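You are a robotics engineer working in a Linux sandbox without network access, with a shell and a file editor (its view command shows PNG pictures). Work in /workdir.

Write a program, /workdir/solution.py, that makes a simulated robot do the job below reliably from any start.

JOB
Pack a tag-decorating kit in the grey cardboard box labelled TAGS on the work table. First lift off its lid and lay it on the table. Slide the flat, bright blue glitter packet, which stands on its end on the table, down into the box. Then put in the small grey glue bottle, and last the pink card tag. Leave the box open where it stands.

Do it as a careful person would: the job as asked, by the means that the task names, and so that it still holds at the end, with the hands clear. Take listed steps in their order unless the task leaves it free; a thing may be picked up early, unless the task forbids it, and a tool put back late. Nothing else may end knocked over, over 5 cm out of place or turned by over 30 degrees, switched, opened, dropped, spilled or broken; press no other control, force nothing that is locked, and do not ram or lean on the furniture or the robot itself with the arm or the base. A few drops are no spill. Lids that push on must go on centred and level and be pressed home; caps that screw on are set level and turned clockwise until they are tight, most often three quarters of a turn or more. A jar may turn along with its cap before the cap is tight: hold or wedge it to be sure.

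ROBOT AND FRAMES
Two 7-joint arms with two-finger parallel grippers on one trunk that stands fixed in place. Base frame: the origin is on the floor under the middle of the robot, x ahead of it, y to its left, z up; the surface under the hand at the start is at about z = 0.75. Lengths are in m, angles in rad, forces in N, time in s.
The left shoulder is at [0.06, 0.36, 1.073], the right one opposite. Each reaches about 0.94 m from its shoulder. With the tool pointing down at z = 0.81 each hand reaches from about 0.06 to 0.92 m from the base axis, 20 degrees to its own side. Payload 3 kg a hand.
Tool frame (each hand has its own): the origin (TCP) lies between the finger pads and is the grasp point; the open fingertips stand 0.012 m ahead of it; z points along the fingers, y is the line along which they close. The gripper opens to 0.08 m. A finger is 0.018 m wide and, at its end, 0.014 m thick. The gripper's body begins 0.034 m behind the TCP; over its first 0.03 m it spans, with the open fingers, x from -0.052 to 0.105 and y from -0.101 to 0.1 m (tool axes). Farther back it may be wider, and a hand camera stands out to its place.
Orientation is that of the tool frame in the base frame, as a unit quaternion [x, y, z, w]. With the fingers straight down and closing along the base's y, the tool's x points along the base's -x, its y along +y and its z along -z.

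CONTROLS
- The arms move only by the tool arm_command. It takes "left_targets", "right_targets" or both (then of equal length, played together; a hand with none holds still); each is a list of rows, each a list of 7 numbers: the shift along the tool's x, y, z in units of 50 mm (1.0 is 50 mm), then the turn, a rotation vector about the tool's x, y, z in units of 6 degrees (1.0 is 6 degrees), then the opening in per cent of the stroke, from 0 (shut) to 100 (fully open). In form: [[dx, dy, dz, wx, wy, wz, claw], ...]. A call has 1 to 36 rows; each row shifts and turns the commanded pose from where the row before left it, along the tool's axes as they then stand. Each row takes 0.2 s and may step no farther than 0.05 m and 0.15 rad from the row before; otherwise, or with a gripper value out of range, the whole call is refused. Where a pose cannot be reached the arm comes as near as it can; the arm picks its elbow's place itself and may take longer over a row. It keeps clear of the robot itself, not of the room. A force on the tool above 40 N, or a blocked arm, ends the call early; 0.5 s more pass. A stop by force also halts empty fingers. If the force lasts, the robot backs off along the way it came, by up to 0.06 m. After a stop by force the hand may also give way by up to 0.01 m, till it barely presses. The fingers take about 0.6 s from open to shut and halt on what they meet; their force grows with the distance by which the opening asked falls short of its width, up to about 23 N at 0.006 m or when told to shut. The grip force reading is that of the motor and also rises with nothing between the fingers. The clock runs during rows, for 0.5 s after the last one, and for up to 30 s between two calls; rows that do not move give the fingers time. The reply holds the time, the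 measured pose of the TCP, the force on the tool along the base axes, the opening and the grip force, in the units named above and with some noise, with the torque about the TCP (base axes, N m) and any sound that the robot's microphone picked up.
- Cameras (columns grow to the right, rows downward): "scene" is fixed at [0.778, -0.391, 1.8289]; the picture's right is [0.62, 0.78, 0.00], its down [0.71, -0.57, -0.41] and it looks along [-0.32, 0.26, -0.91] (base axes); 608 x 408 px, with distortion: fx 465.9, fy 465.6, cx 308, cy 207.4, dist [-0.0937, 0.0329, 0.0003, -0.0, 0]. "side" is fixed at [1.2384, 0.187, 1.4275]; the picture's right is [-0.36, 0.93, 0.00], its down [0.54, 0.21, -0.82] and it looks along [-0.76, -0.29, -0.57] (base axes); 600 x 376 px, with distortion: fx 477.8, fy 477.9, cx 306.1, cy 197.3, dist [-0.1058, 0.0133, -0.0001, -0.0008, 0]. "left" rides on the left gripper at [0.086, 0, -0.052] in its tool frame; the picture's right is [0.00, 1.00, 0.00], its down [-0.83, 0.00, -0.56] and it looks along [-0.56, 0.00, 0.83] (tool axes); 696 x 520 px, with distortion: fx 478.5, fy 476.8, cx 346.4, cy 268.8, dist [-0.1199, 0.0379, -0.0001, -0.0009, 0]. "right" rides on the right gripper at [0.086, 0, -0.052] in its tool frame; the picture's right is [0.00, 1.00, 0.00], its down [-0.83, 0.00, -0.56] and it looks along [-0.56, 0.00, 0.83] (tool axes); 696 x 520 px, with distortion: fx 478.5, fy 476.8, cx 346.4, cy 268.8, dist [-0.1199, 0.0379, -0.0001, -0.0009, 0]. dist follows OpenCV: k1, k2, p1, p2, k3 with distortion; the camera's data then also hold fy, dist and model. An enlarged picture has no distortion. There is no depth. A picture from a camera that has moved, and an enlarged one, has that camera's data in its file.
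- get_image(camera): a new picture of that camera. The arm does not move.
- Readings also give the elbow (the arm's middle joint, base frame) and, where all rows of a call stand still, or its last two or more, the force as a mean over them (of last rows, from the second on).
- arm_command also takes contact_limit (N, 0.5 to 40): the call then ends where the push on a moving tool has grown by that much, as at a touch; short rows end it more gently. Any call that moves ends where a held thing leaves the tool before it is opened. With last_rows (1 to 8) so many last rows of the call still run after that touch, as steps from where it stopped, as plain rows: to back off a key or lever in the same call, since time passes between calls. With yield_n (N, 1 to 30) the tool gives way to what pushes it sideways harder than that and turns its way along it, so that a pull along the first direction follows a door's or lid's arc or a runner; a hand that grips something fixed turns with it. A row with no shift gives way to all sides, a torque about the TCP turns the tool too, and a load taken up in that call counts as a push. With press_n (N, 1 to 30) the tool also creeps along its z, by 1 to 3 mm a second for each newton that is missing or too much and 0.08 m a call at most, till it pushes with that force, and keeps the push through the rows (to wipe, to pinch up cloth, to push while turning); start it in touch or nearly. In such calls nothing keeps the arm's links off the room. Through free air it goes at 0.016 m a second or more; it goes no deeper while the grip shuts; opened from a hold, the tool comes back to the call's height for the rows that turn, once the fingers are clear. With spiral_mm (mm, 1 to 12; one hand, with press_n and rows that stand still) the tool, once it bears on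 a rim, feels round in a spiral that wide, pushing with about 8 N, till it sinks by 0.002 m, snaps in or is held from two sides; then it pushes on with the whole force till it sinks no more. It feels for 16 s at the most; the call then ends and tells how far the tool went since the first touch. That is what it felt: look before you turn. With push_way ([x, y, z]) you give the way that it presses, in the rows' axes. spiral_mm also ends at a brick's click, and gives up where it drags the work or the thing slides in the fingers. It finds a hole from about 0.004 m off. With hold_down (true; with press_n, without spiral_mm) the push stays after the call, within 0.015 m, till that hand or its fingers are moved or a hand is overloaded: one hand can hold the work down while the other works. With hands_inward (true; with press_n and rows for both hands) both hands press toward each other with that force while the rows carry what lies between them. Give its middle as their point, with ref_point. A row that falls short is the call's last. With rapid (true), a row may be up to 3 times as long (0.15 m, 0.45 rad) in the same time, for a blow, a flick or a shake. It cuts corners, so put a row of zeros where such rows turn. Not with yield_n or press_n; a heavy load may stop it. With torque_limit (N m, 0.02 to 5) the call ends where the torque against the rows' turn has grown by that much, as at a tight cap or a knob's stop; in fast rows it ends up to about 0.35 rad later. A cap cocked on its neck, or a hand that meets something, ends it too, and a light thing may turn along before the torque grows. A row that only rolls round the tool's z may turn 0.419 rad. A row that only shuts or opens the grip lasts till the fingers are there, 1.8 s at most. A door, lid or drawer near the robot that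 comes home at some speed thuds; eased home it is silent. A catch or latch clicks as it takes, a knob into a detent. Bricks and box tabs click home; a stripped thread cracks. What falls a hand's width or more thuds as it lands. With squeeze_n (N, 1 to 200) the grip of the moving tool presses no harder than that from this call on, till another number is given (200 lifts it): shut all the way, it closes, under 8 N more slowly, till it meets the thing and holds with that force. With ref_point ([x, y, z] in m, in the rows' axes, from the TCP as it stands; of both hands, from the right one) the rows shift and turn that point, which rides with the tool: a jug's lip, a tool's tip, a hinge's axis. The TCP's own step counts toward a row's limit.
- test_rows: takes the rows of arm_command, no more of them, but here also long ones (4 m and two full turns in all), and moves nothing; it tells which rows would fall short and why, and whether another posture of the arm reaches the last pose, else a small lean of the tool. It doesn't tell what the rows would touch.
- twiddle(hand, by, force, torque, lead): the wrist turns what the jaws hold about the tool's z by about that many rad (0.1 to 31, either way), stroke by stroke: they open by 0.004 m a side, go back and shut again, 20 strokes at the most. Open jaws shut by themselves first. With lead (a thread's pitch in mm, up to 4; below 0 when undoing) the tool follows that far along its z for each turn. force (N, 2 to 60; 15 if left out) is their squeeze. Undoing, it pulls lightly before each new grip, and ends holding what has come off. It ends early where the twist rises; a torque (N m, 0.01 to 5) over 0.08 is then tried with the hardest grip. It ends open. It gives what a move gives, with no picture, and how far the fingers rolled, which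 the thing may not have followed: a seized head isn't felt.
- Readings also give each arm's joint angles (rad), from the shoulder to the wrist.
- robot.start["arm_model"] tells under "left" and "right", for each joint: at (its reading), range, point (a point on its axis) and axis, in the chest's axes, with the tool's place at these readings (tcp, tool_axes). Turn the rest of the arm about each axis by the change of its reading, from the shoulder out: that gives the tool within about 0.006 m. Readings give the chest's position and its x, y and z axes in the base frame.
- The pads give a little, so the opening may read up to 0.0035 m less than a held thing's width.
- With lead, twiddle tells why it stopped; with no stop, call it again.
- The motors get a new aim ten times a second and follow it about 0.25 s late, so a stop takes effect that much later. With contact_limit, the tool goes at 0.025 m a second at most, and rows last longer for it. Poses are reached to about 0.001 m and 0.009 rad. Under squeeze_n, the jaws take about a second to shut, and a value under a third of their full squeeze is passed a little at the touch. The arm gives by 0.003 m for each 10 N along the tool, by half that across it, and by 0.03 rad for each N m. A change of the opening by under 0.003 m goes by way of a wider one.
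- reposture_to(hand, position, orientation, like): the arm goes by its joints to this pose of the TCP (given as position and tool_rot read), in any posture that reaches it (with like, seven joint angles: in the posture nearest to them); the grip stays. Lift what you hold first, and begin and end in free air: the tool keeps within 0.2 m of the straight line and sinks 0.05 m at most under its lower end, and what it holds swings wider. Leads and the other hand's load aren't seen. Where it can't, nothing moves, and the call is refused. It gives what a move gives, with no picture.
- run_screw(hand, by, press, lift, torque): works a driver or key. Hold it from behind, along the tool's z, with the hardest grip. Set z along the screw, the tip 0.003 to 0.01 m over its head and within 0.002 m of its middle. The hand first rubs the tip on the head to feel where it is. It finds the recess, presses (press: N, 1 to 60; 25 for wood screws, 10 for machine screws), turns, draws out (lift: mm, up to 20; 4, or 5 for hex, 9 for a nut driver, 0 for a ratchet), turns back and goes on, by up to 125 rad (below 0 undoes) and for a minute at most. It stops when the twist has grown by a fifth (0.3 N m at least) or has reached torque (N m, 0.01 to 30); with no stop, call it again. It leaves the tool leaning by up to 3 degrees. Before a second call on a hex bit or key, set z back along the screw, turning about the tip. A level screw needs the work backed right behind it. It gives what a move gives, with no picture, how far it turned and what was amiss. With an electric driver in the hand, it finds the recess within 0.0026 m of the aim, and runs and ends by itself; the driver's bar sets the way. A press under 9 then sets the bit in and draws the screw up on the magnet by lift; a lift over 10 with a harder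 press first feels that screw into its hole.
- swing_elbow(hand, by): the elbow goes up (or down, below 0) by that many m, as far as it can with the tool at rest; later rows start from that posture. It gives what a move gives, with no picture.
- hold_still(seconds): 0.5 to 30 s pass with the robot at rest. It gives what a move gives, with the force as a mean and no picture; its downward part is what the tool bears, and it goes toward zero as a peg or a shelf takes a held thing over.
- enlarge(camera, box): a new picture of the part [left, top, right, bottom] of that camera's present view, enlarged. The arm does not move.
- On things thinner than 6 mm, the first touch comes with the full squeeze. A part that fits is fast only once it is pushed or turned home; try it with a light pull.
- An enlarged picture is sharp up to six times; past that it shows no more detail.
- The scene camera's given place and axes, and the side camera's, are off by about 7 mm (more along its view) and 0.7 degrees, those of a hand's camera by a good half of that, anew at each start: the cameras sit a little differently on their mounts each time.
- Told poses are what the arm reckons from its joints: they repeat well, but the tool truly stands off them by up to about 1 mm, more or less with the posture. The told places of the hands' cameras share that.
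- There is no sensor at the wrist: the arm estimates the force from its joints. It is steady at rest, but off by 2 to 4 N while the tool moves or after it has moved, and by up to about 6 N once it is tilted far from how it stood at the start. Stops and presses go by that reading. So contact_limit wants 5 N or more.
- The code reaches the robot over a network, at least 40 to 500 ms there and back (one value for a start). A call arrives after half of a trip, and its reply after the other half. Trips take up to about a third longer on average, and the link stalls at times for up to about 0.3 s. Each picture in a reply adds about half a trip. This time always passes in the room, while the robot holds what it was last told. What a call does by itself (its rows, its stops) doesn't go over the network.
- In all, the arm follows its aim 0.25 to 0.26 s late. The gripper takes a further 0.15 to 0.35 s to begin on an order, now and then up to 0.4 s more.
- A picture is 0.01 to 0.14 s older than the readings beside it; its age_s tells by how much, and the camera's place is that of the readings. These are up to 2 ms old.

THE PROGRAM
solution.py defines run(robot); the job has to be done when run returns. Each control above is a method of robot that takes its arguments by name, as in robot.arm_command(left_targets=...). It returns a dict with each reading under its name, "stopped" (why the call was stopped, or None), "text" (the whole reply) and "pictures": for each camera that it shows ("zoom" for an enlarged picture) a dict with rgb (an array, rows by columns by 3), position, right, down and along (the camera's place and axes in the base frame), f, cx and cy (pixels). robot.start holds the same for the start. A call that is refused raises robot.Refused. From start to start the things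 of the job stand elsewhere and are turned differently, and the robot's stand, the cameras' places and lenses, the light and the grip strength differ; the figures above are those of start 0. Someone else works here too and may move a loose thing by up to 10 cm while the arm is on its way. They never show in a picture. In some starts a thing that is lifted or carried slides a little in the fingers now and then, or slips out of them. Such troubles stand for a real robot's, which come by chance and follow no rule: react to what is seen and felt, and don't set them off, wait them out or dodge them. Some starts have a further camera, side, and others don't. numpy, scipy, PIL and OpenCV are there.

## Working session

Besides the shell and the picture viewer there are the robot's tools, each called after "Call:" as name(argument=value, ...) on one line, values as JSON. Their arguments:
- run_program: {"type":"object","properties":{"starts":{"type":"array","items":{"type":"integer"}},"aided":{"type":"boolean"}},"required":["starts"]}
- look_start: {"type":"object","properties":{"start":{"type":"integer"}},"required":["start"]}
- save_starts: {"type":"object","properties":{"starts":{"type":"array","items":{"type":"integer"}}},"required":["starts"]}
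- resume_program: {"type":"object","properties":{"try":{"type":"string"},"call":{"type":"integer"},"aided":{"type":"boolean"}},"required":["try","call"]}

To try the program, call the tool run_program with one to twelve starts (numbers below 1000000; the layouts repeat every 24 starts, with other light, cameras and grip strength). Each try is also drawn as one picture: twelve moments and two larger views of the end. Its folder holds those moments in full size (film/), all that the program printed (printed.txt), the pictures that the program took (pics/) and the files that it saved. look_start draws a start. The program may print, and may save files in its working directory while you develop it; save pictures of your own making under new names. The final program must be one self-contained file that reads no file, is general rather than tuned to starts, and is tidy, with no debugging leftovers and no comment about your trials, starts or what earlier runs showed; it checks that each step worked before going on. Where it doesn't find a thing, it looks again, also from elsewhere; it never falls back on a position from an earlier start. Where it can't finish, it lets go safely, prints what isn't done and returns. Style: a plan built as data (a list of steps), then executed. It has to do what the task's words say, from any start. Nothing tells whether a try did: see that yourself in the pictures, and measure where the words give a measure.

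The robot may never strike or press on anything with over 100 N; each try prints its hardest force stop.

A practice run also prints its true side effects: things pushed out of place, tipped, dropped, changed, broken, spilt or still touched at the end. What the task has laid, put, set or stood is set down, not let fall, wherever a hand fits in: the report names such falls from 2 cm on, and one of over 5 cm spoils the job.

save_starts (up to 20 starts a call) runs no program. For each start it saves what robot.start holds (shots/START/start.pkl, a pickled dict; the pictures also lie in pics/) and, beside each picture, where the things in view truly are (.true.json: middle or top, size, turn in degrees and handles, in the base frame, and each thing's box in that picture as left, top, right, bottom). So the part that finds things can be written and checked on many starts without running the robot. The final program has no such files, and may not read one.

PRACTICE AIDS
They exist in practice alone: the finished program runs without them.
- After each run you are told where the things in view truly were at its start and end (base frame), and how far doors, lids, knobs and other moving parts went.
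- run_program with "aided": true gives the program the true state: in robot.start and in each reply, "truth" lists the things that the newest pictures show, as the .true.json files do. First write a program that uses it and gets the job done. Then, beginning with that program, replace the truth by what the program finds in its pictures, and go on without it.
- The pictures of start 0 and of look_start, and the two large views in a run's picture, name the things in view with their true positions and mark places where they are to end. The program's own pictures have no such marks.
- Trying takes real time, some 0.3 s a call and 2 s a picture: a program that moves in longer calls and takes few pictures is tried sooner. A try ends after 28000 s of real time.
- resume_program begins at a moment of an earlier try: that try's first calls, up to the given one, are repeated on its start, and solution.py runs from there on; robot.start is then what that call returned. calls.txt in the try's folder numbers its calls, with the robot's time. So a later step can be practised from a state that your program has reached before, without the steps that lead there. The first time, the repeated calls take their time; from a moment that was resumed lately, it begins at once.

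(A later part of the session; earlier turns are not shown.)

View /workdir/pics/m_scene_0.png

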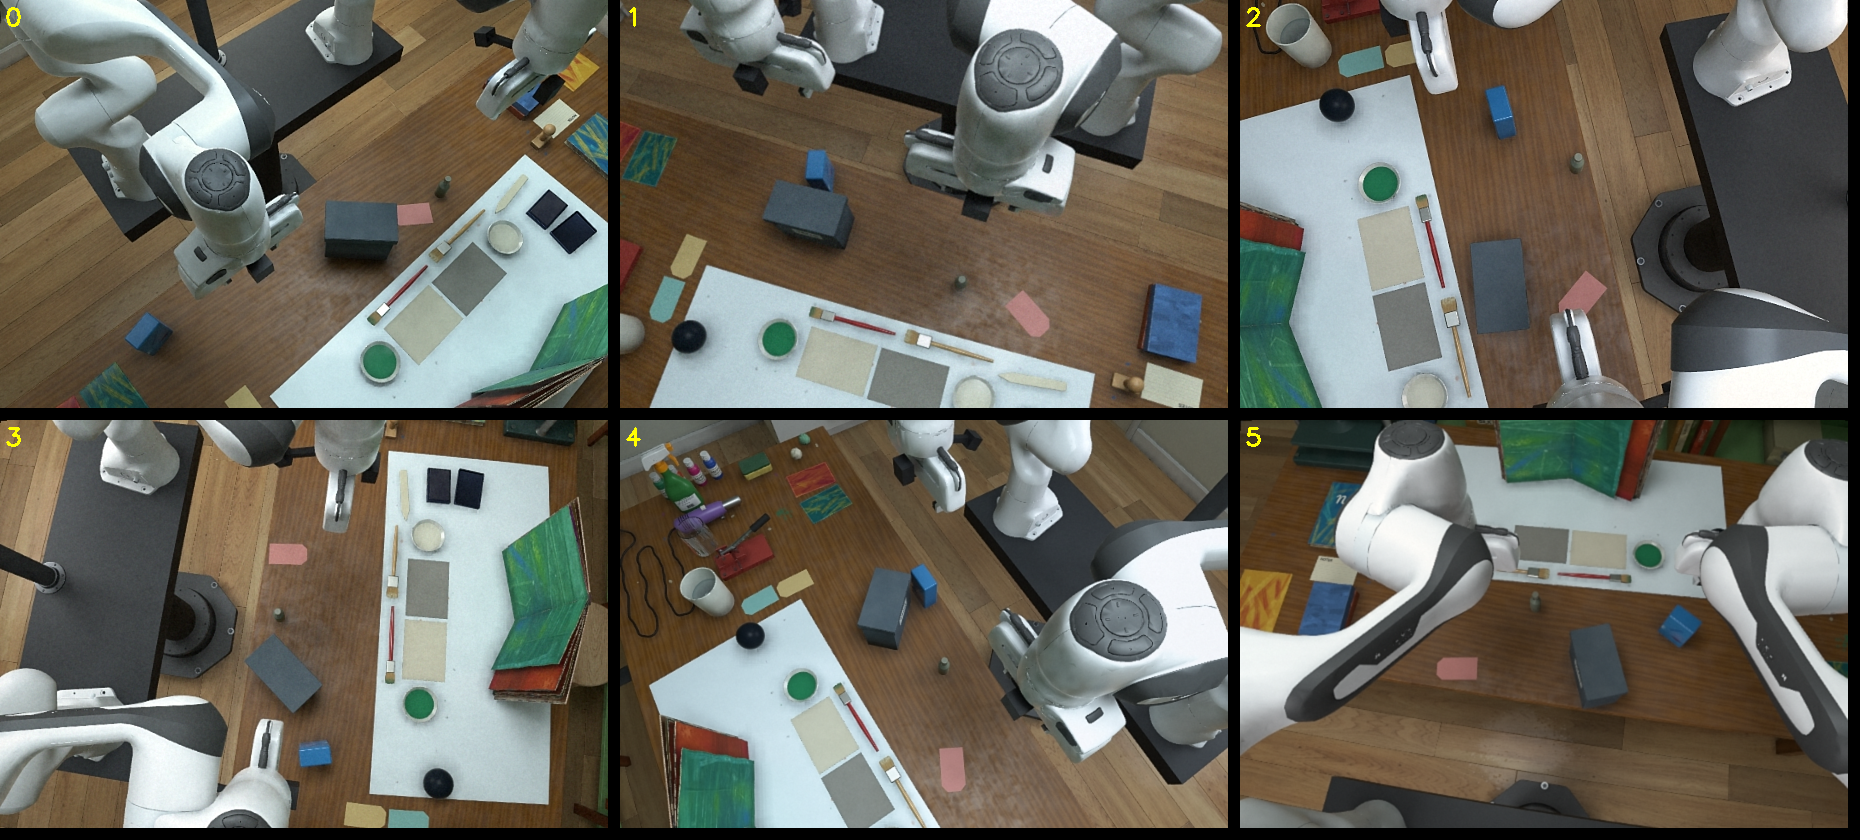

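View /workdir/pics/m_scene_1.png

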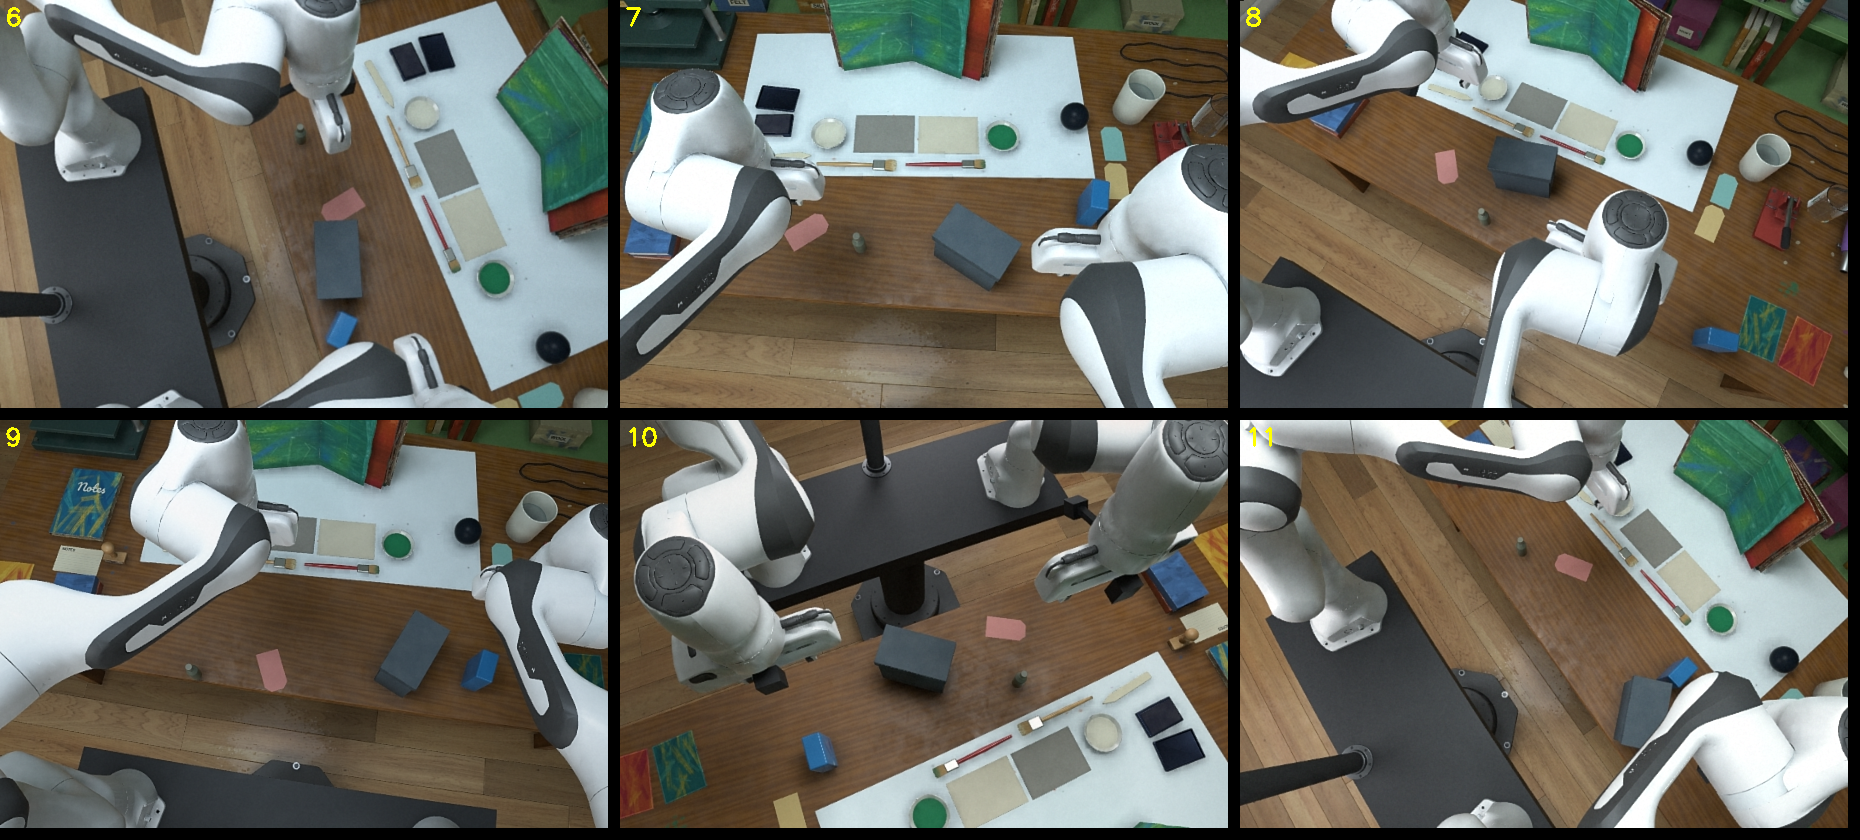

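View /workdir/pics/m_scene_2.png

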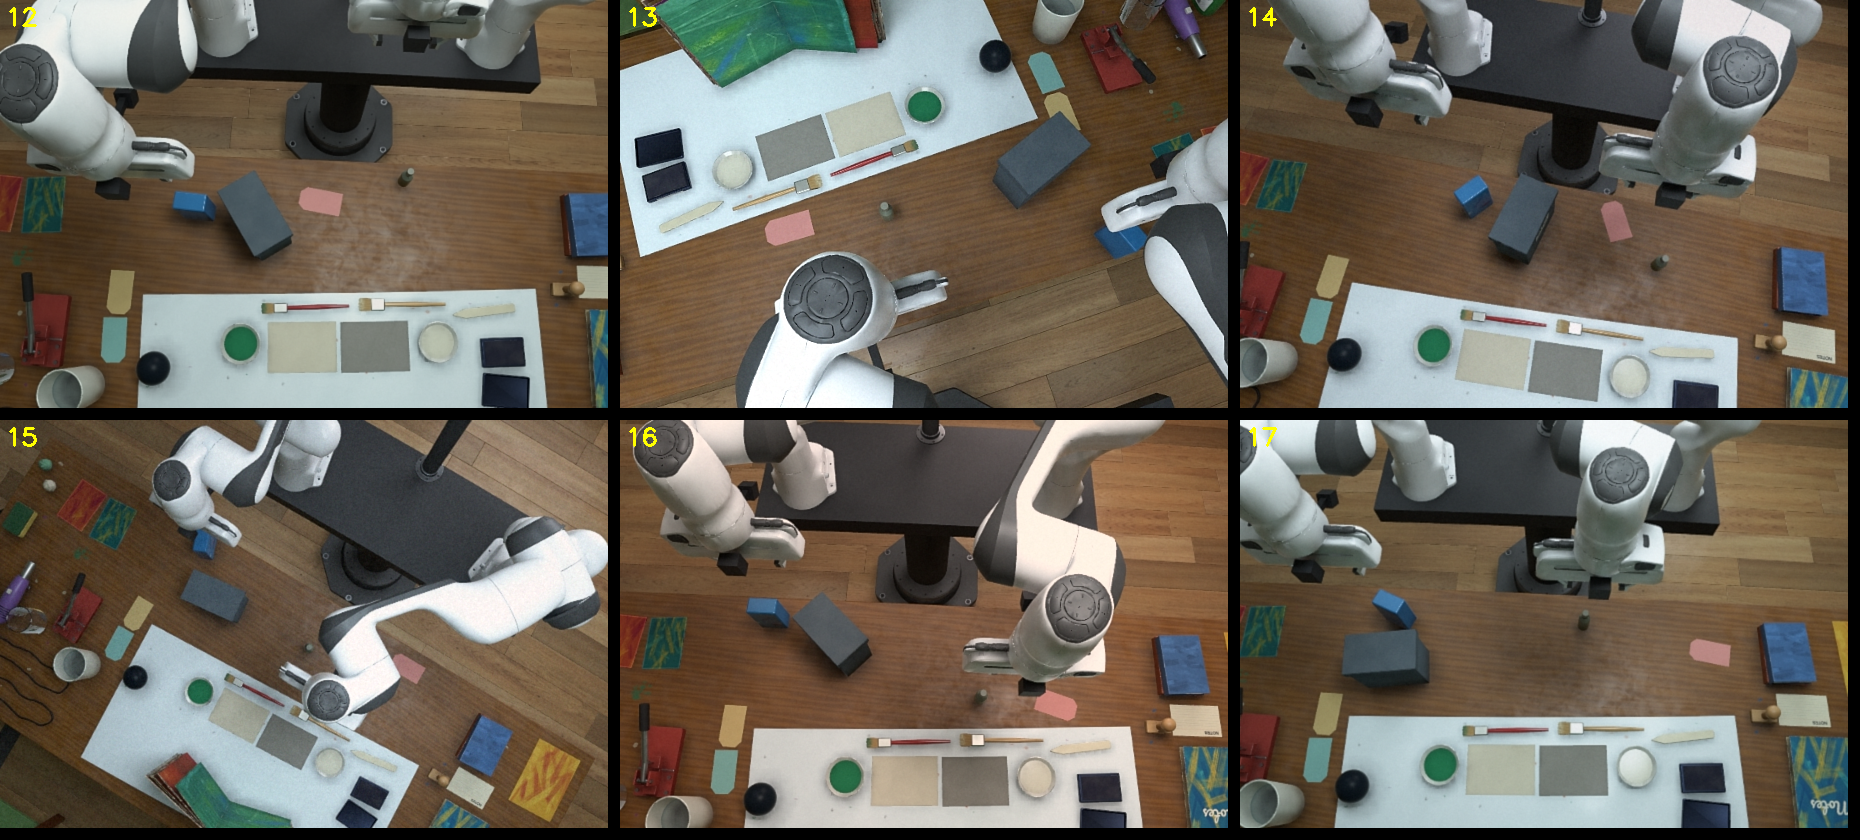

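```bash
cd /workdir; cat > solution.py <<'E'
import numpy as np, pickle, os
from scipy.spatial.transform import Rotation as Rot
def down(yaw,tilt=0):
    return Rot.from_euler('z',yaw).as_matrix()@np.diag([-1.,1,-1])@Rot.from_euler('y',tilt).as_matrix()
class B:
    def __init__(s,robot):
        s.r=robot; s.last=robot.start; s.claw={'left':100,'right':100}
    def pose(s,h):
        return np.array(s.last[h+'_position']),Rot.from_quat(s.last[h+'_tool_rot']).as_matrix()
    def rows(s,h,p,R,step=0.04):
        p0,R0=s.pose(h); w=Rot.from_matrix(R0.T@R).as_rotvec()
        n=int(max(1,np.ceil(np.linalg.norm(p-p0)/step),np.ceil(np.linalg.norm(w)/0.14)))
        out=[];Rc=R0
        for i in range(n):
            out.append([*(Rc.T@(p-p0)/n/0.05),*(w/n/np.radians(6)),s.claw[h]]); Rc=Rc@Rot.from_rotvec(w/n).as_matrix()
        return [[float(x) for x in r] for r in out]
    def go(s,h,p,R,**k):
        rows=s.rows(h,np.array(p),R)
        s.last=s.r.arm_command(**{h+'_targets':rows},**k)
        print('go',h,p,s.last[h+'_position'],s.last['stopped'],list(s.last.get('pictures',{})))
def run(robot):
    print(os.getcwd(), [m for m in dir(robot) if not m.startswith('_')])
    b=B(robot)
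    b.go('left',[0.5,0.3,1.1],down(0))
    print(b.last['text']); print([k for k in b.last])
    b.go('right',[0.45,-0.12,1.0],down(0.3))
    r=robot.get_image(camera='right'); print(r['text'][:600], list(r))
    r=robot.enlarge(camera='right',box=[200,100,500,330]); print(r['text'][:600],{k:(v if k!='rgb' else v.shape) for k,v in r['pictures']['zoom'].items()})
    b.go('right',[0.40,-0.55,0.95],down(0))
    r=robot.get_image(camera='right')
    b.go('left',[0.5,0.16,0.88],down(0))
    r=robot.get_image(camera='left')
    r=robot.test_rows(right_targets=[[-10,0,0,0,0,0,100],[-5,0,0,0,0,0,100]]); print(r['text'], list(r))
    r=robot.test_rows(right_targets=[[0,0,-1,0,0,0,100]]); print(r['text'], list(r))
    r=robot.test_rows(right_targets=[[-2,12,0,0,0,0,100]],left_targets=[[0,0,-1,0,0,0,100]]); print(r['text'], list(r))
    b.go('left',[0.55,0.35,0.92],down(0,-0.9))
    r=robot.get_image(camera='left')
    r=robot.get_image(camera='side')
    r=robot.enlarge(camera='side',box=[350,100,600,300])
E
```

```text
(no output)
```

Call:
run_program(starts=[0], aided=true)

```text
start 0: the program ran to its end; ended at 16 s after 15 calls; force stops 0; side effects: none; picture: runs/003_start0/film.png
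truly, at the start (base frame, m): grey tag box lid middle [0.552, -0.053, 0.882], turned -132.0 degrees; work table top [0.78, -0.05, 0.75], turned -90.0 degrees; blue glitter pack middle [0.443, -0.561, 0.806], turned 105.0 degrees; small glue bottle middle [0.589, 0.207, 0.792], turned 44.0 degrees; pink card tag middle [0.585, 0.109, 0.75], turned 146.0 degrees; grey tag box middle [0.552, -0.053, 0.82], turned -132.0 degrees; beige card tag middle [0.7, -0.49, 0.75], turned -90.0 degrees
truly, at the end (base frame, m): grey tag box lid middle [0.552, -0.053, 0.882], turned -132.0 degrees; work table top [0.78, -0.05, 0.75], turned -90.0 degrees; blue glitter pack middle [0.443, -0.561, 0.806], turned 105.0 degrees; small glue bottle middle [0.589, 0.207, 0.792], turned 44.0 degrees; pink card tag middle [0.585, 0.109, 0.75], turned 146.0 degrees; bone folder middle [0.71, 0.351, 0.756], turned -82.0 degrees; rubber stamp middle [0.655, 0.545, 0.789], turned -90.0 degrees; teal painted board middle [0.5, -0.71, 0.751], turned -86.0 degrees; blue glued book block middle [0.503, 0.61, 0.786], turned 3.0 degrees; ink pad middle [0.8, 0.39, 0.76], turned -87.0 degrees; paste dish middle [0.78, 0.24, 0.762], turned -90.0 degrees; wooden paste brush middle [0.7, 0.16, 0.758], turned -88.0 degrees; rust glued book block middle [0.5, 0.61, 0.762], turned 0.0 degrees; index card middle [0.635, 0.65, 0.75], turned -90.0 degrees; coral painted board middle [0.5, -0.83, 0.751], turned -93.0 degrees; beige card tag middle [0.7, -0.49, 0.75], turned -90.0 degrees
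truly, parts that move: punch lever turns from 0 (shut) to 13 (open) degrees: -0 at the start, -0 to -0 on the way, -0 at the end; punch pin slides from 0 (shut) to 9 (open) mm: 0 at the start, 0 to 0 on the way, 0 at the end
/workdir/runs/003_start0 ['Refused', 'start']
go left [0.5, 0.3, 1.1] [0.4998, 0.3, 1.0992] None []
time: 1.6
left_position: [0.4998, 0.3, 1.0992]
left_tool_rot: [0.001, 1.0, -0.002, 0.001]
left_ft_force: [-0.1, -1.7, 0.5]
left_wrist_torque: [0.24, 0.18, -0.19]
left_opening: 0.0801
left_grasp_force: 0.2
left_joint angles: [0.127, -0.337, 0.007, 2.358, 0.005, 1.119, 0.131]
left_elbow: [0.033, 0.3632, 1.3989]
right_position: [0.5465, -0.3212, 1.1204]
right_tool_rot: [0.0, 1.0, 0.001, 0.0]
right_ft_force: [1.2, 0.4, -0.9]
right_wrist_torque: [-0.02, 0.08, -0.05]
right_opening: 0.0801
right_grasp_force: 0.1
right_joint angles: [-0.003, -0.215, 0.077, 2.18, 0.019, 1.175, 0.065]
right_elbow: [0.0729, -0.354, 1.3989]
left joints allow a turn about the tool's z of: [4.538, -2.094]
chest position: [0.0002, -0.0002, 1.073]
chest axes: [[1.0, 0.0, -0.0001], [0.0, 1.0, 0.0001], [0.0001, -0.0001, 1.0]]
['stopped', 'text', 'time', 'left_position', 'left_tool_rot', 'left_ft_force', 'left_wrist_torque', 'left_opening', 'left_grasp_force', 'left_joint angles', 'left_elbow', 'right_position', 'right_tool_rot', 'right_ft_force', 'right_wrist_torque', 'right_opening', 'right_grasp_force', 'right_joint angles', 'right_elbow', "left joints allow a turn about the tool's z of", 'chest position', 'chest axes', 'truth', 'pictures']
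go right [0.45, -0.12, 1.0] [0.4497, -0.1198, 1.0] None []
taken ['stopped', 'text', 'taken', 'truth', 'pictures']
2.19 times; it has an f, cx and cy of its own {'position': array([ 0.3667, -0.1451,  1.0516]), 'right': array([-2.946e-01,  9.556e-01,  4.000e-04]), 'down': array([0.7918, 0.244 , 0.56  ]), 'along': array([ 0.535 ,  0.1653, -0.8285]), 'f': 1046.5, 'cx': 339.1, 'cy': 380.8, 'age_s': 0.033, 'rgb': (517, 696, 3)}
go right [0.4, -0.55, 0.95] [0.4014, -0.5495, 0.9502] None []
go left [0.5, 0.16, 0.88] [0.4996, 0.1606, 0.8803] None []
right hand would fall short: row 1, 2 (row 1: the arm is stretched; short by 0.061 m and 0.0 rad; no clear posture reaches the last pose from here) ['stopped', 'text', 'right hand would fall short', 'truth', 'pictures']
every row is in reach ['stopped', 'text', 'every row is in reach', 'truth', 'pictures']
every row is in reach ['stopped', 'text', 'every row is in reach', 'truth', 'pictures']
go left [0.55, 0.35, 0.92] [0.5513, 0.3504, 0.92] None []
```

```bash
cd /workdir; ls runs/003_start0 runs/003_start0/pics runs/003_start0/film; cat runs/003_start0/calls.txt | cut -c1-200; cat > mt.py <<'E'
import sys,cv2,numpy as np
# usage: mt.py out cols scale files...
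out,cols,sc=sys.argv[1],int(sys.argv[2]),float(sys.argv[3]); fs=sys.argv[4:]
ims=[cv2.imread(f) for f in fs]; ims=[cv2.resize(i,None,fx=sc,fy=sc,interpolation=cv2.INTER_AREA) for i in ims]
H=max(i.shape[0] for i in ims);W=max(i.shape[1] for i in ims)
rows=(len(ims)+cols-1)//cols; M=np.zeros((rows*H,cols*W,3),np.uint8)
for k,i in enumerate(ims):
    i=i.copy(); cv2.putText(i,fs[k].split('/')[-1][:-4],(3,14),0,0.45,(0,255,255),1)
    M[k//cols*H:k//cols*H+i.shape[0],k%cols*W:k%cols*W+i.shape[1]]=i
cv2.imwrite(out,M)
E
python3 mt.py pics/a.png 3 0.9 $(ls runs/003_start0/pics/*.png | grep -v 000_)
```

```text
runs/003_start0:
calls.txt
film
film.png
pics
printed.txt
solution.py

runs/003_start0/film:
00_0s.png
01_0s.png
02_8s.png
03_8s.png
04_8s.png
05_8s.png
06_15s.png
07_15s.png
08_15s.png
09_15s.png
10_16s.png
11_16s.png

runs/003_start0/pics:
000_left.json
000_left.png
000_right.json
000_right.png
000_scene.json
000_scene.png
000_side.json
000_side.png
003_right.json
003_right.png
004_zoom.json
004_zoom.png
007_right.json
007_right.png
009_left.json
009_left.png
015_left.json
015_left.png
016_side.json
016_side.png
017_zoom.json
017_zoom.png
1 1.6 s arm_command
2 3.8 s arm_command
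3 3.9 s get_image
4 4.1 s enlarge
5 7.7 s arm_command
6 7.8 s get_image
7 9.9 s arm_command
8 10.1 s get_image
9 10.2 s test_rows
10 10.4 s test_rows
11 10.5 s test_rows
12 15.0 s arm_command
13 15.1 s get_image
14 15.3 s get_image
15 15.5 s enlarge
```

View /workdir/pics/a.png

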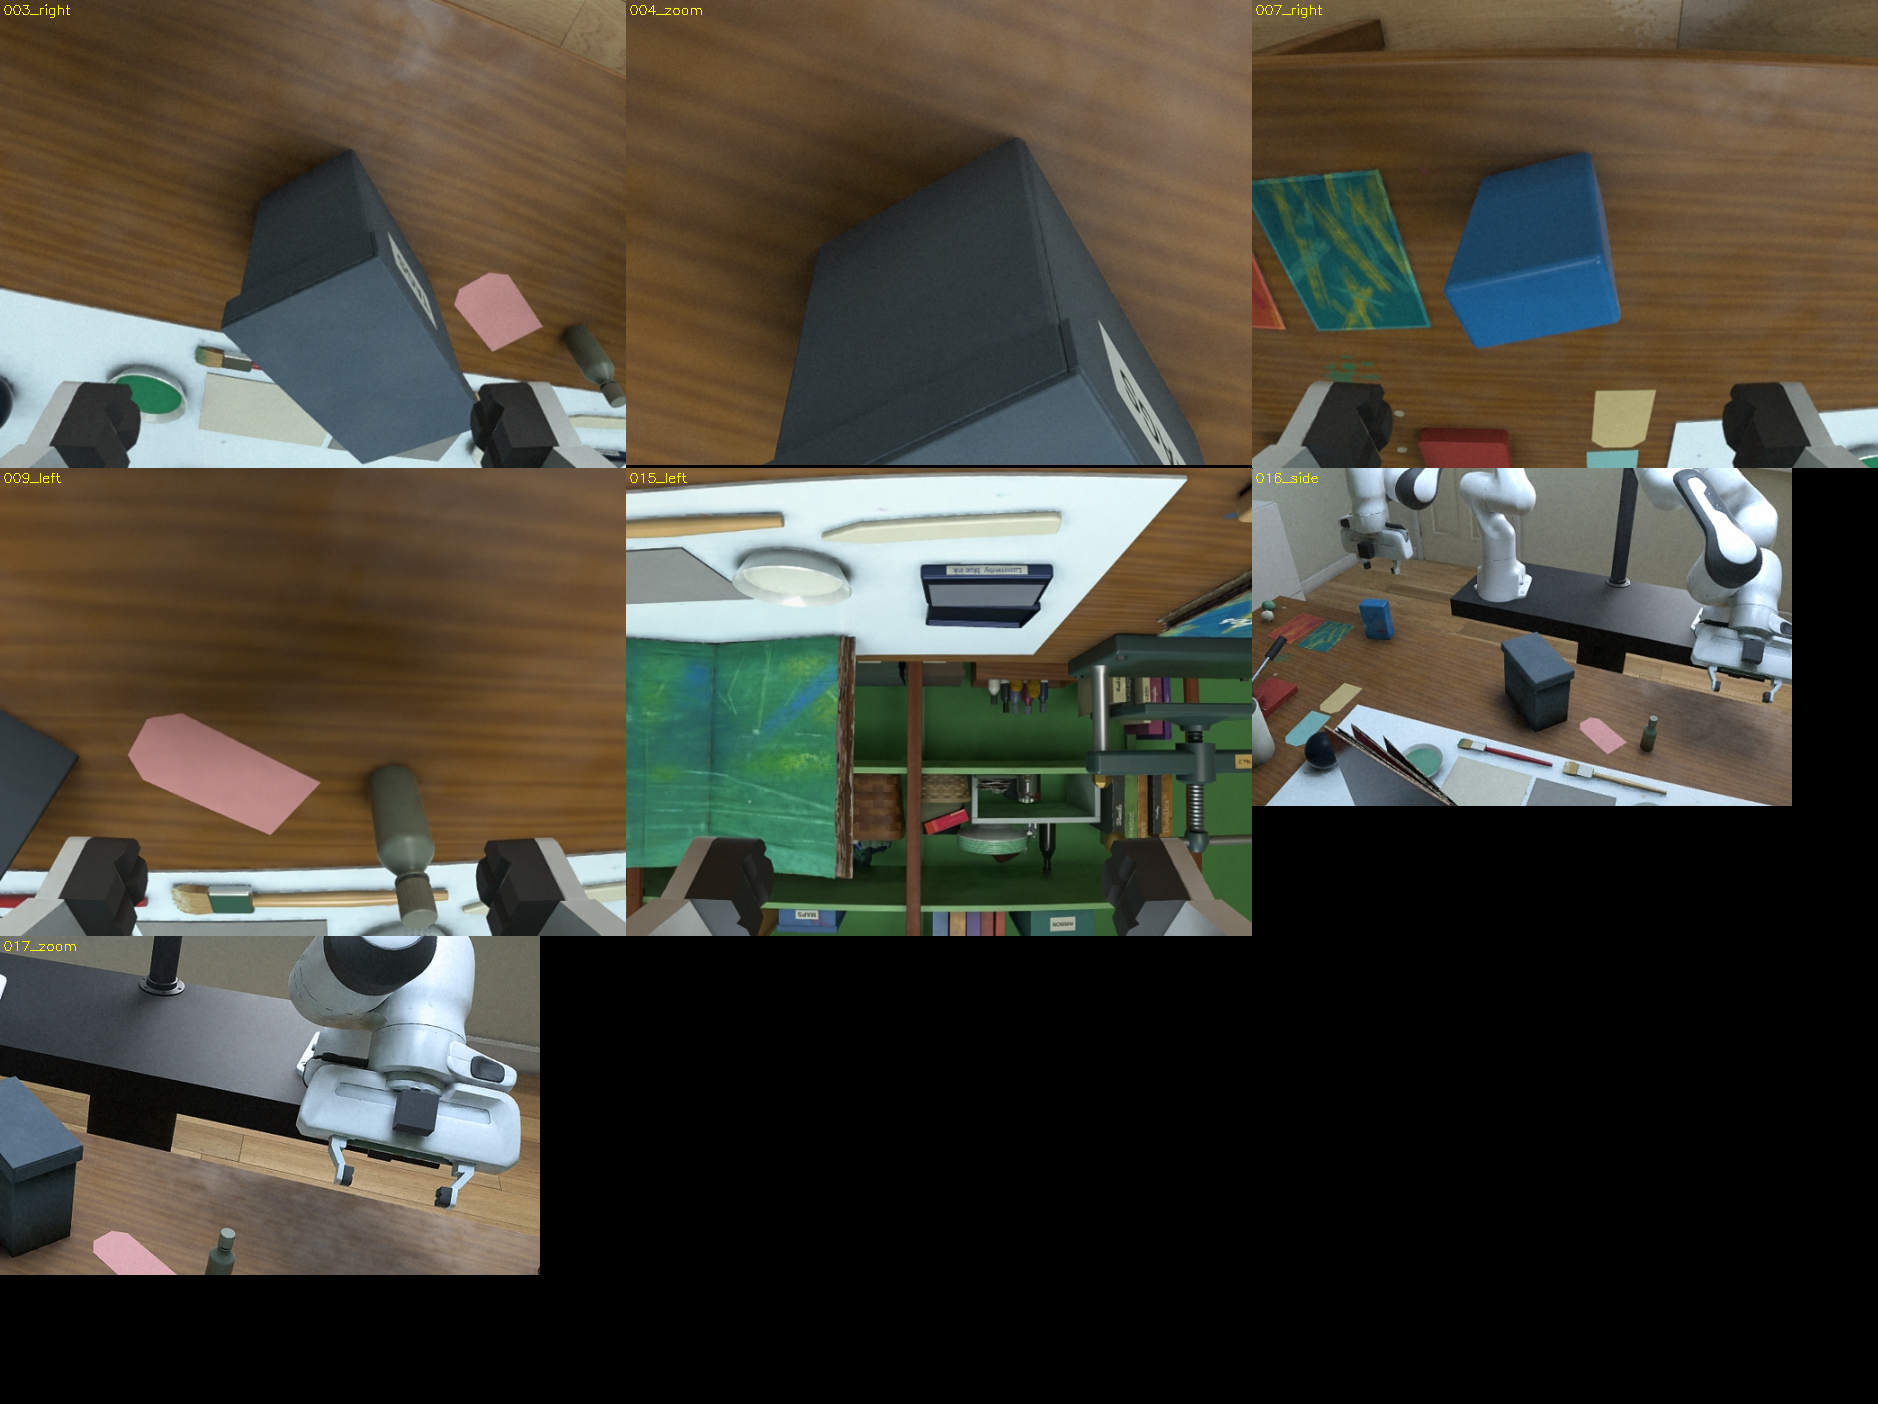

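```bash
cd /workdir; mkdir -p dev; cat > dev/x_lib.py <<'E'
import numpy as np, pickle, os
from scipy.spatial.transform import Rotation as Rot
np.set_printoptions(precision=4,suppress=True,linewidth=160)
D=np.radians
def down(yaw,pitch=0,roll=0):
    return Rot.from_euler('z',yaw).as_matrix()@np.diag([-1.,1,-1])@Rot.from_euler('YX',[pitch,roll]).as_matrix()
def rv(R): return Rot.from_matrix(R).as_rotvec()
class B:
    def __init__(s,robot):
        s.r=robot; s.last=robot.start; s.claw={h:100*min(1,robot.start[h+'_opening']/0.08) for h in('left','right')}; s.T={}; s.note(robot.start)
    def note(s,r):
        t=r.get('truth')
        if t:
            for x in (t['things'] if isinstance(t,dict) else t): s.T[x['name']]=x
    def pose(s,h):
        return np.array(s.last[h+'_position']),Rot.from_quat(s.last[h+'_tool_rot']).as_matrix()
    def rows(s,paths,step=0.04,turn=0.14,start=None):
        cur={h:(start or {}).get(h) or s.pose(h) for h in paths}; out={h:[] for h in paths}
        for k in range(len(next(iter(paths.values())))):
            n=1
            for h in paths:
                p,R=paths[h][k]; p0,R0=cur[h]
                n=int(max(n,np.ceil(np.linalg.norm(p-p0)/step),np.ceil(np.linalg.norm(rv(R0.T@R))/turn)))
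            for h in paths:
                p,R=paths[h][k]; p0,Rc=cur[h]; w=rv(Rc.T@R); p=np.array(p,float)
                for i in range(n):
                    out[h].append([float(x) for x in [*(Rc.T@(p-p0)/n/0.05),*(w/n/D(6)),s.claw[h]]]); Rc=Rc@Rot.from_rotvec(w/n).as_matrix()
                cur[h]=(p,R)
        return out
    def go(s,paths,step=0.04,turn=0.14,pad=0,say=True,**k):
        rows=s.rows(paths,step,turn)
        for h in rows: rows[h]+=[[0,0,0,0,0,0,s.claw[h]]]*pad
        n=len(next(iter(rows.values())))
        for i in range(0,n,36):
            s.last=s.r.arm_command(**{h+'_targets':r[i:i+36] for h,r in rows.items()},**k)
            if s.last['stopped']: break
        if say:
          for h in paths: s.say(h,paths[h][-1])
    def say(s,h,t=None):
        p,R=s.pose(h); L=s.last
        print(f"t={L['time']}",h,p,'err',None if t is None else (np.round((p-t[0])*1000,1),np.round(np.degrees(rv(R@t[1].T)),1)),'F',L[h+'_ft_force'],'op',L[h+'_opening'],L[h+'_grasp_force'],'q',np.round(L[h+'_joint angles'],2),L['stopped'] or '', [ (k,v) for k,v in L.items() if 'sound' in k or 'hear' in k] or '')
    def grip(s,h,w,n=3,**k):
        s.claw[h]=100*w/0.08
        s.last=s.r.arm_command(**{h+'_targets':[[0,0,0,0,0,0,s.claw[h]]]*n},**k); s.say(h)
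    def pic(s,c):
        r=s.r.get_image(camera=c); s.note(r); return r['pictures'][c]
    def zoom(s,c,p,half=60):
        P=s.r.start['pictures'].get(c) or s.pic(c); d=np.array(p)-P['position']; z=d@P['along']
        u=P['cx']+P['f']*(d@P['right'])/z; v=P['cy']+P['f']*(d@P['down'])/z
        H,W=P['rgb'].shape[:2]; u=np.clip(u,half*1.5,W-half*1.5); v=np.clip(v,half,H-half)
        r=s.r.enlarge(camera=c,box=[int(u-half*1.5),int(v-half),int(u+half*1.5),int(v+half)]); s.note(r)
    def tr(s,*names):
        for n in names:
            t=s.T[n]; print('   TRUE',n,t['centre'],t['yaw'],t.get('tilt'))
LID,BOX,PACK,GLUE,TAG='grey tag box lid','grey tag box','blue glitter pack','small glue bottle','pink card tag'
def u2(a): return np.array([np.cos(a),np.sin(a),0.])
Z=np.array([0,0,1.])
E
cat > dev/e2.py <<'E'
def run(robot):
    b=B(robot); print(type(robot.start['truth']))
    c=np.array(b.T[LID]['centre']); a=D(84)
    def poses(c,a,gap,tilt=D(10)):
        out={}
        for h,sg in(('left',1),('right',-1)):
            n=sg*u2(a); R=down(a-np.pi if sg>0 else a,-tilt)
            tip=c+n*(0.08+gap)-Z*0.005
            out[h]=(tip-R@np.array([-0.009,0,0.012]),R)
        return out
    def P(*l): return {h:[x[h] for x in l] for h in('left','right')}
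    b.claw={'left':55,'right':55}
    b.go(P(poses(c+Z*0.1,a,0.03)))
    b.go(P(poses(c+Z*0.1,a,0.03)),pad=2)
    b.last=robot.hold_still(seconds=1); b.say('left'); b.say('right')
    for k in range(3):
        b.last=robot.arm_command(left_targets=[[0,0,0,0,0,0,55]],right_targets=[[0,0,0,0,0,0,55]]); b.say('left'); b.say('right')
    b.go(P(poses(c,a,0.01)),step=0.02,pad=2)
    for g in (0.004,0.002,0.001,0,-0.001,-0.002):
        b.go(P(poses(c,a,g)),pad=3)
    b.pic('left'); b.zoom('side',c); b.tr(LID,BOX)
    cur={h:b.pose(h) for h in('left','right')}
    def lift(d,**k):
        rows={h:[[*map(float,b.pose(h)[1].T@np.array(d)/8/0.05),0,0,0,55]]*8 for h in cur}
        b.last=robot.arm_command(left_targets=rows['left'],right_targets=rows['right'],**k); b.say('left'); b.say('right'); print(b.last['text'][-300:])
    lift([0,0,0.05])
    b.zoom('side',c); b.tr(LID,BOX)
    lift([-0.115,0.3,0])
    b.pic('side'); b.tr(LID,BOX)
    lift([0,0,-0.16])
    b.pic('side'); b.tr(LID,BOX)
    lift([0,0,-0.011])
    b.zoom('side',[0.52,0.31,0.78]); b.tr(LID,BOX)
    c2=c+[-0.115,0.3,-0.121]
    b.go(P(poses(c2,a,0.01),poses(c2+Z*0.25,a,0.03)),step=0.02)
    b.go({'left':[(np.array([0.45,0.4,1.1]),down(0))],'right':[(np.array([0.635,0.0,1.0]),down(D(84),D(25)))]})
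    b.pic('right'); b.tr(LID,BOX)
E
cat dev/x_lib.py dev/e2.py > solution.py
```

```text
(no output)
```

Call:
run_program(starts=[2], aided=true)

```text
start 2: the program ran to its end; ended at 46 s after 26 calls; force stops 0; side effects: none; picture: runs/004_start2/film.png
truly, at the start (base frame, m): grey tag box lid middle [0.635, 0.015, 0.882], turned -96.0 degrees; work table top [0.83, -0.1, 0.75], turned -90.0 degrees; blue glitter pack middle [0.571, -0.33, 0.806], turned -86.0 degrees; small glue bottle middle [0.441, -0.199, 0.792], turned -150.0 degrees; pink card tag middle [0.491, 0.068, 0.75], turned -52.0 degrees; grey tag box middle [0.635, 0.015, 0.82], turned -96.0 degrees
truly, at the end (base frame, m): grey tag box lid middle [0.521, 0.315, 0.761], turned -96.0 degrees; work table top [0.83, -0.1, 0.75], turned -90.0 degrees; blue glitter pack middle [0.571, -0.33, 0.806], turned -86.0 degrees; grey box top [0.635, 0.015, 0.754], turned -96.0 degrees; small glue bottle middle [0.441, -0.199, 0.792], turned -150.0 degrees; pink card tag middle [0.491, 0.068, 0.75], turned -52.0 degrees; grey tag box middle [0.635, 0.015, 0.82], turned -96.0 degrees; wooden paste brush middle [0.75, 0.11, 0.758], turned -88.0 degrees; red flat brush middle [0.764, -0.11, 0.758], turned -86.0 degrees; grey cover board middle [0.845, 0.05, 0.754], turned -87.0 degrees; cream cover board middle [0.852, -0.113, 0.754], turned -87.0 degrees; paste dish middle [0.83, 0.19, 0.762], turned -90.0 degrees; white mount board middle [0.957, -0.016, 0.751], turned -87.0 degrees; green paint dish middle [0.85, -0.25, 0.762], turned -90.0 degrees; bone folder middle [0.76, 0.301, 0.756], turned -82.0 degrees; narrow green page middle [1.055, -0.074, 0.907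], turned to 159.0 degrees (shut 159.0, open 18.0)
truly, parts that move: left table drawer slides from 0 (shut) to 320 (open) mm: 0 at the start, 0 to 0 on the way, 0 at the end; journal back cover turns from 90 (shut) to 180 (open) degrees: 89.7 at the start, 89.7 to 89.7 on the way, 89.7 at the end; green fold-out flap turns from 0 (shut) to 180 (open) degrees: 0 at the start, 0 to 0 on the way, 0 at the end; narrow green page turns from 159 (shut) to 18 (open) degrees: 159 at the start, 159 to 159 on the way, 159 at the end
-0.181, 1.272]
left joints allow a turn about the tool's z of: [1.571, -4.014]
right joints allow a turn about the tool's z of: [2.967, -3.491]
chest position: [0.0002, -0.0002, 1.0732]
chest axes: [[1.0, 0.0001, -0.0001], [-0.0001, 1.0, 0.0002], [0.0001, -0.0002, 1.0]]
   TRUE grey tag box lid [0.522, 0.315, 0.933] -96.0 1
   TRUE grey tag box [0.635, 0.015, 0.82] -96.0 0
t=33.9 left [0.5295 0.4056 0.7769] err None F [-0.3, 7.9, 0.0] op 0.0441 0.3 q [-0.11  0.41  0.01  2.42  0.46  0.38 -2.2 ]  
t=33.9 right [0.5109 0.2255 0.7779] err None F [-0.1, -8.7, 0.3] op 0.0441 0.1 q [ 0.7   0.95  0.24  1.47 -0.17  0.6  -0.5 ]  
02, -0.501]
right_elbow: [0.2779, -0.1491, 1.1929]
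left joints allow a turn about the tool's z of: [2.618, -4.712]
right joints allow a turn about the tool's z of: [2.967, -3.491]
chest position: [-0.0001, -0.0002, 1.0732]
chest axes: [[1.0, 0.0, 0.0002], [0.0, 1.0, 0.0002], [-0.0002, -0.0002, 1.0]]
   TRUE grey tag box lid [0.521, 0.315, 0.773] -96.0 0
   TRUE grey tag box [0.635, 0.015, 0.82] -96.0 0
t=37.1 left [0.5296 0.4052 0.766 ] err None F [1.2, 9.9, 1.5] op 0.0441 0.1 q [-0.11  0.44  0.02  2.41  0.46  0.35 -2.2 ]  
t=37.1 right [0.5117 0.2254 0.7659] err None F [-1.1, -9.6, 2.1] op 0.0441 0.3 q [ 0.71  0.97  0.23  1.46 -0.17  0.59 -0.5 ]  
34, 1.461, -0.171, 0.588, -0.503]
right_elbow: [0.28, -0.146, 1.1851]
left joints allow a turn about the tool's z of: [2.618, -4.712]
right joints allow a turn about the tool's z of: [3.142, -3.491]
chest position: [0.0001, 0.0, 1.0732]
chest axes: [[1.0, 0.0, 0.0], [0.0, 1.0, 0.0], [0.0, 0.0, 1.0]]
   TRUE grey tag box lid [0.521, 0.315, 0.761] -96.0 0
   TRUE grey tag box [0.635, 0.015, 0.82] -96.0 0
t=41.6 left [0.5327 0.4346 1.0154] err (array([ 0.1, -0.7, -0.9]), array([-0.5, -0.1, -0.2])) F [0.2, -1.6, 0.5] op 0.0441 0.0 q [-0.14 -0.11 -0.07  2.34  0.2   0.98 -2.01]  
t=41.6 right [0.5064 0.1966 1.017 ] err (array([-1. ,  1.9,  0.7]), array([ 0.4,  0. , -0.1])) F [0.0, -0.8, -1.6] op 0.0441 0.1 q [ 0.61  0.49  0.32  1.59 -0.06  0.93 -0.55]  
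t=45.1 left [0.4511 0.3994 1.1   ] err (array([ 1.1, -0.6,  0. ]), array([0.1, 0.1, 0.2])) F [0.5, -1.3, 0.6] op 0.0441 0.1 q [-0.33 -0.51  0.21  2.49  0.11  1.15 -0.19]  
t=45.1 right [ 0.6345 -0.0004  1.0011] err (array([-0.5, -0.4,  1.1]), array([ 0.2, -0.1, -0.2])) F [-1.2, 1.7, -0.2] op 0.0441 0.1 q [ 0.58  0.68  0.11  1.24 -0.37  1.55 -0.72]  
   TRUE grey tag box lid [0.521, 0.315, 0.761] -96.0 0
   TRUE grey tag box [0.635, 0.015, 0.82] -96.0 0
```

```bash
cd /workdir; head -42 runs/004_start2/printed.txt | cut -c1-190; ls runs/004_start2/pics/*.png; python3 mt.py pics/a.png 3 0.8 $(ls runs/004_start2/pics/*.png | grep -v 000_)
```

```text
<class 'list'>
t=3.4 left [0.6479 0.1351 0.988 ] err (array([ 0.3, -0.2,  0.7]), array([-0.1, -0.2, -0.2])) F [0.3, 0.4, 1.5] op 0.0441 0.1 q [ 0.21  0.31  0.13  1.9   0.17  0.9  -1.45]  
t=3.4 right [ 0.622  -0.1044  0.9874] err (array([-0.4,  0.9,  0.1]), array([-0.1, -0.1, -0.1])) F [-0.4, 0.0, 0.9] op 0.0441 0.1 q [ 0.16  0.26  0.25  1.98  0.12  0.82 -1.14]  
t=4.9 left [0.6475 0.1351 0.9868] err (array([-0.1, -0.2, -0.5]), array([-0.1,  0.3,  0.2])) F [0.7, 0.6, 1.0] op 0.0441 0.0 q [ 0.21  0.31  0.13  1.89  0.17  0.92 -1.44]  
t=4.9 right [ 0.6231 -0.1063  0.9872] err (array([ 0.7, -1. , -0.1]), array([-0.2, -0.1,  0.2])) F [1.2, -0.4, 0.3] op 0.0441 0.1 q [ 0.16  0.26  0.25  1.98  0.12  0.82 -1.15]  
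t=6.9 left [0.6475 0.1351 0.9869] err None F [0.7, 0.3, 1.0] op 0.0441 0.1 q [ 0.21  0.31  0.13  1.89  0.17  0.92 -1.44]  
t=6.9 right [ 0.623  -0.1063  0.9872] err None F [1.4, -0.5, 0.4] op 0.0441 0.2 q [ 0.16  0.26  0.25  1.98  0.12  0.82 -1.15]  
t=8.0 left [0.6475 0.1351 0.9869] err None F [0.7, 0.2, 0.6] op 0.0441 0.1 q [ 0.21  0.31  0.13  1.89  0.17  0.92 -1.44]  
t=8.0 right [ 0.623  -0.1063  0.9872] err None F [1.4, -0.3, 0.1] op 0.0441 0.1 q [ 0.16  0.26  0.25  1.98  0.12  0.82 -1.15]  
t=9.2 left [0.6475 0.1351 0.9869] err None F [0.6, 0.4, 1.0] op 0.0441 0.0 q [ 0.21  0.31  0.13  1.89  0.17  0.92 -1.44]  
t=9.2 right [ 0.623  -0.1063  0.9872] err None F [1.4, -0.3, 0.0] op 0.0441 0.1 q [ 0.16  0.26  0.25  1.98  0.12  0.82 -1.15]  
t=10.3 left [0.6475 0.1351 0.9869] err None F [0.6, 0.1, 0.8] op 0.0441 0.1 q [ 0.21  0.31  0.13  1.89  0.17  0.92 -1.44]  
t=10.3 right [ 0.6231 -0.1063  0.9872] err None F [1.7, -0.3, 0.5] op 0.0441 0.0 q [ 0.16  0.26  0.25  1.98  0.12  0.82 -1.15]  
t=12.9 left [0.6457 0.1157 0.8868] err (array([ 0.1,  0.3, -0.5]), array([ 0. , -0.1,  0.1])) F [0.1, -0.5, 0.6] op 0.0441 0.1 q [ 0.23  0.48  0.14  1.93  0.16  0.7  -1.44]  
t=12.9 right [ 0.6238 -0.0843  0.8875] err (array([-0.6,  1.1,  0.2]), array([ 0.3,  0.1, -0.3])) F [0.8, -0.5, 2.2] op 0.0441 0.0 q [ 0.2   0.45  0.24  1.99  0.09  0.62 -1.12]  
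t=14.7 left [0.6452 0.1097 0.8874] err (array([0.3, 0.3, 0.1]), array([ 0. , -0.1,  0.1])) F [-0.7, 0.0, 0.6] op 0.0441 0.0 q [ 0.24  0.48  0.14  1.92  0.16  0.7  -1.43]  
t=14.7 right [ 0.6257 -0.0793  0.8873] err (array([0.6, 0.1, 0. ]), array([-0.2,  0.3,  0.2])) F [-0.7, -1.4, 0.5] op 0.0441 0.0 q [ 0.21  0.47  0.24  1.97  0.07  0.63 -1.11]  
t=16.4 left [0.6443 0.107  0.8873] err (array([-0.4, -0.4,  0. ]), array([ 0. , -0.1,  0.1])) F [-0.2, 0.3, 0.7] op 0.0441 0.0 q [ 0.24  0.48  0.14  1.92  0.16  0.7  -1.42]  
t=16.4 right [ 0.6251 -0.0782  0.8873] err (array([-0.2, -0.8,  0. ]), array([ 0.1, -0.4,  0.2])) F [-0.2, -1.1, 0.3] op 0.0441 0.0 q [ 0.21  0.46  0.24  1.98  0.08  0.61 -1.11]  
t=18.2 left [0.6452 0.1069 0.8876] err (array([0.6, 0.5, 0.3]), array([ 0. ,  0.3, -0.3])) F [0.1, 0.4, 0.5] op 0.0441 0.0 q [ 0.24  0.49  0.14  1.91  0.16  0.71 -1.43]  
t=18.2 right [ 0.6256 -0.0763  0.8872] err (array([ 0.2,  0.1, -0.1]), array([ 0.3,  0.1, -0.3])) F [-1.2, -0.8, 1.0] op 0.0441 0.0 q [ 0.21  0.47  0.24  1.98  0.08  0.62 -1.1 ]  
t=19.9 left [0.6441 0.1053 0.8872] err (array([-0.4, -0.1, -0.1]), array([0. , 0. , 0.1])) F [0.2, -0.1, -0.2] op 0.0441 0.1 q [ 0.25  0.48  0.14  1.92  0.16  0.7  -1.42]  
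t=19.9 right [ 0.6254 -0.0755  0.8873] err (array([-0.1, -0.1,  0. ]), array([-0.2,  0.1, -0.3])) F [-1.0, -1.8, 1.9] op 0.0441 0.0 q [ 0.22  0.47  0.24  1.97  0.07  0.63 -1.09]  
t=21.7 left [0.6441 0.1052 0.8871] err (array([-0.3,  0.7, -0.2]), array([ 0.1, -0. ,  0.1])) F [0.6, 2.7, 0.2] op 0.0441 0.1 q [ 0.25  0.48  0.14  1.92  0.16  0.7  -1.42]  
t=21.7 right [ 0.6256 -0.0752  0.8872] err (array([ 0. , -0.7, -0.1]), array([-0.3,  0.3,  0.2])) F [-0.3, -4.6, 1.0] op 0.0441 0.0 q [ 0.22  0.47  0.24  1.97  0.07  0.64 -1.1 ]  
t=23.4 left [0.6451 0.1055 0.887 ] err (array([ 0.8,  2. , -0.3]), array([ 0.1, -0. ,  0.1])) F [0.5, 4.9, -0.3] op 0.0441 0.1 q [ 0.25  0.49  0.14  1.91  0.15  0.7  -1.42]  
t=23.4 right [ 0.6262 -0.0748  0.8873] err (array([ 0.5, -1.3,  0. ]), array([-0. , -0.4,  0. ])) F [-1.0, -6.9, 1.2] op 0.0441 0.0 q [ 0.21  0.47  0.24  1.97  0.07  0.62 -1.1 ]  
   TRUE grey tag box lid [0.636, 0.015, 0.883] -96.0 0
   TRUE grey tag box [0.635, 0.015, 0.82] -96.0 0
t=27.4 left [0.6447 0.105  0.9368] err None F [0.2, 5.2, 0.0] op 0.0441 0.5 q [ 0.24  0.4   0.15  1.9   0.15  0.8  -1.4 ]  
t=27.4 right [ 0.6257 -0.075   0.9369] err None F [-0.2, -6.4, -2.0] op 0.0441 0.2 q [ 0.2   0.38  0.25  1.96  0.08  0.72 -1.09]  
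63, 0.082, 0.717, -1.093]
right_elbow: [0.243, -0.3009, 1.337]
left joints allow a turn about the tool's z of: [2.967, -3.665]
right joints allow a turn about the tool's z of: [3.316, -3.142]
chest position: [0.0002, 0.0, 1.0732]
chest axes: [[1.0, 0.0, -0.0001], [0.0, 1.0, 0.0], [0.0001, 0.0, 1.0]]
   TRUE grey tag box lid [0.635, 0.015, 0.933] -96.0 0
   TRUE grey tag box [0.635, 0.015, 0.82] -96.0 0
t=30.6 left [0.5301 0.4051 0.9361] err None F [1.8, 5.7, 1.4] op 0.0439 0.1 q [-0.11  0.01 -0.03  2.44  0.25  0.75 -2.  ]  
t=30.6 right [0.5118 0.2251 0.9384] err None F [0.8, -7.7, 1.1] op 0.0441 0.6 q [ 0.67  0.67  0.28  1.51 -0.12  0.84 -0.51]  
 -0.51]
runs/004_start2/pics/000_left.png
runs/004_start2/pics/000_right.png
runs/004_start2/pics/000_scene.png
runs/004_start2/pics/000_side.png
runs/004_start2/pics/018_left.png
runs/004_start2/pics/019_zoom.png
runs/004_start2/pics/021_zoom.png
runs/004_start2/pics/024_side.png
runs/004_start2/pics/026_side.png
runs/004_start2/pics/029_zoom.png
runs/004_start2/pics/033_right.png
```

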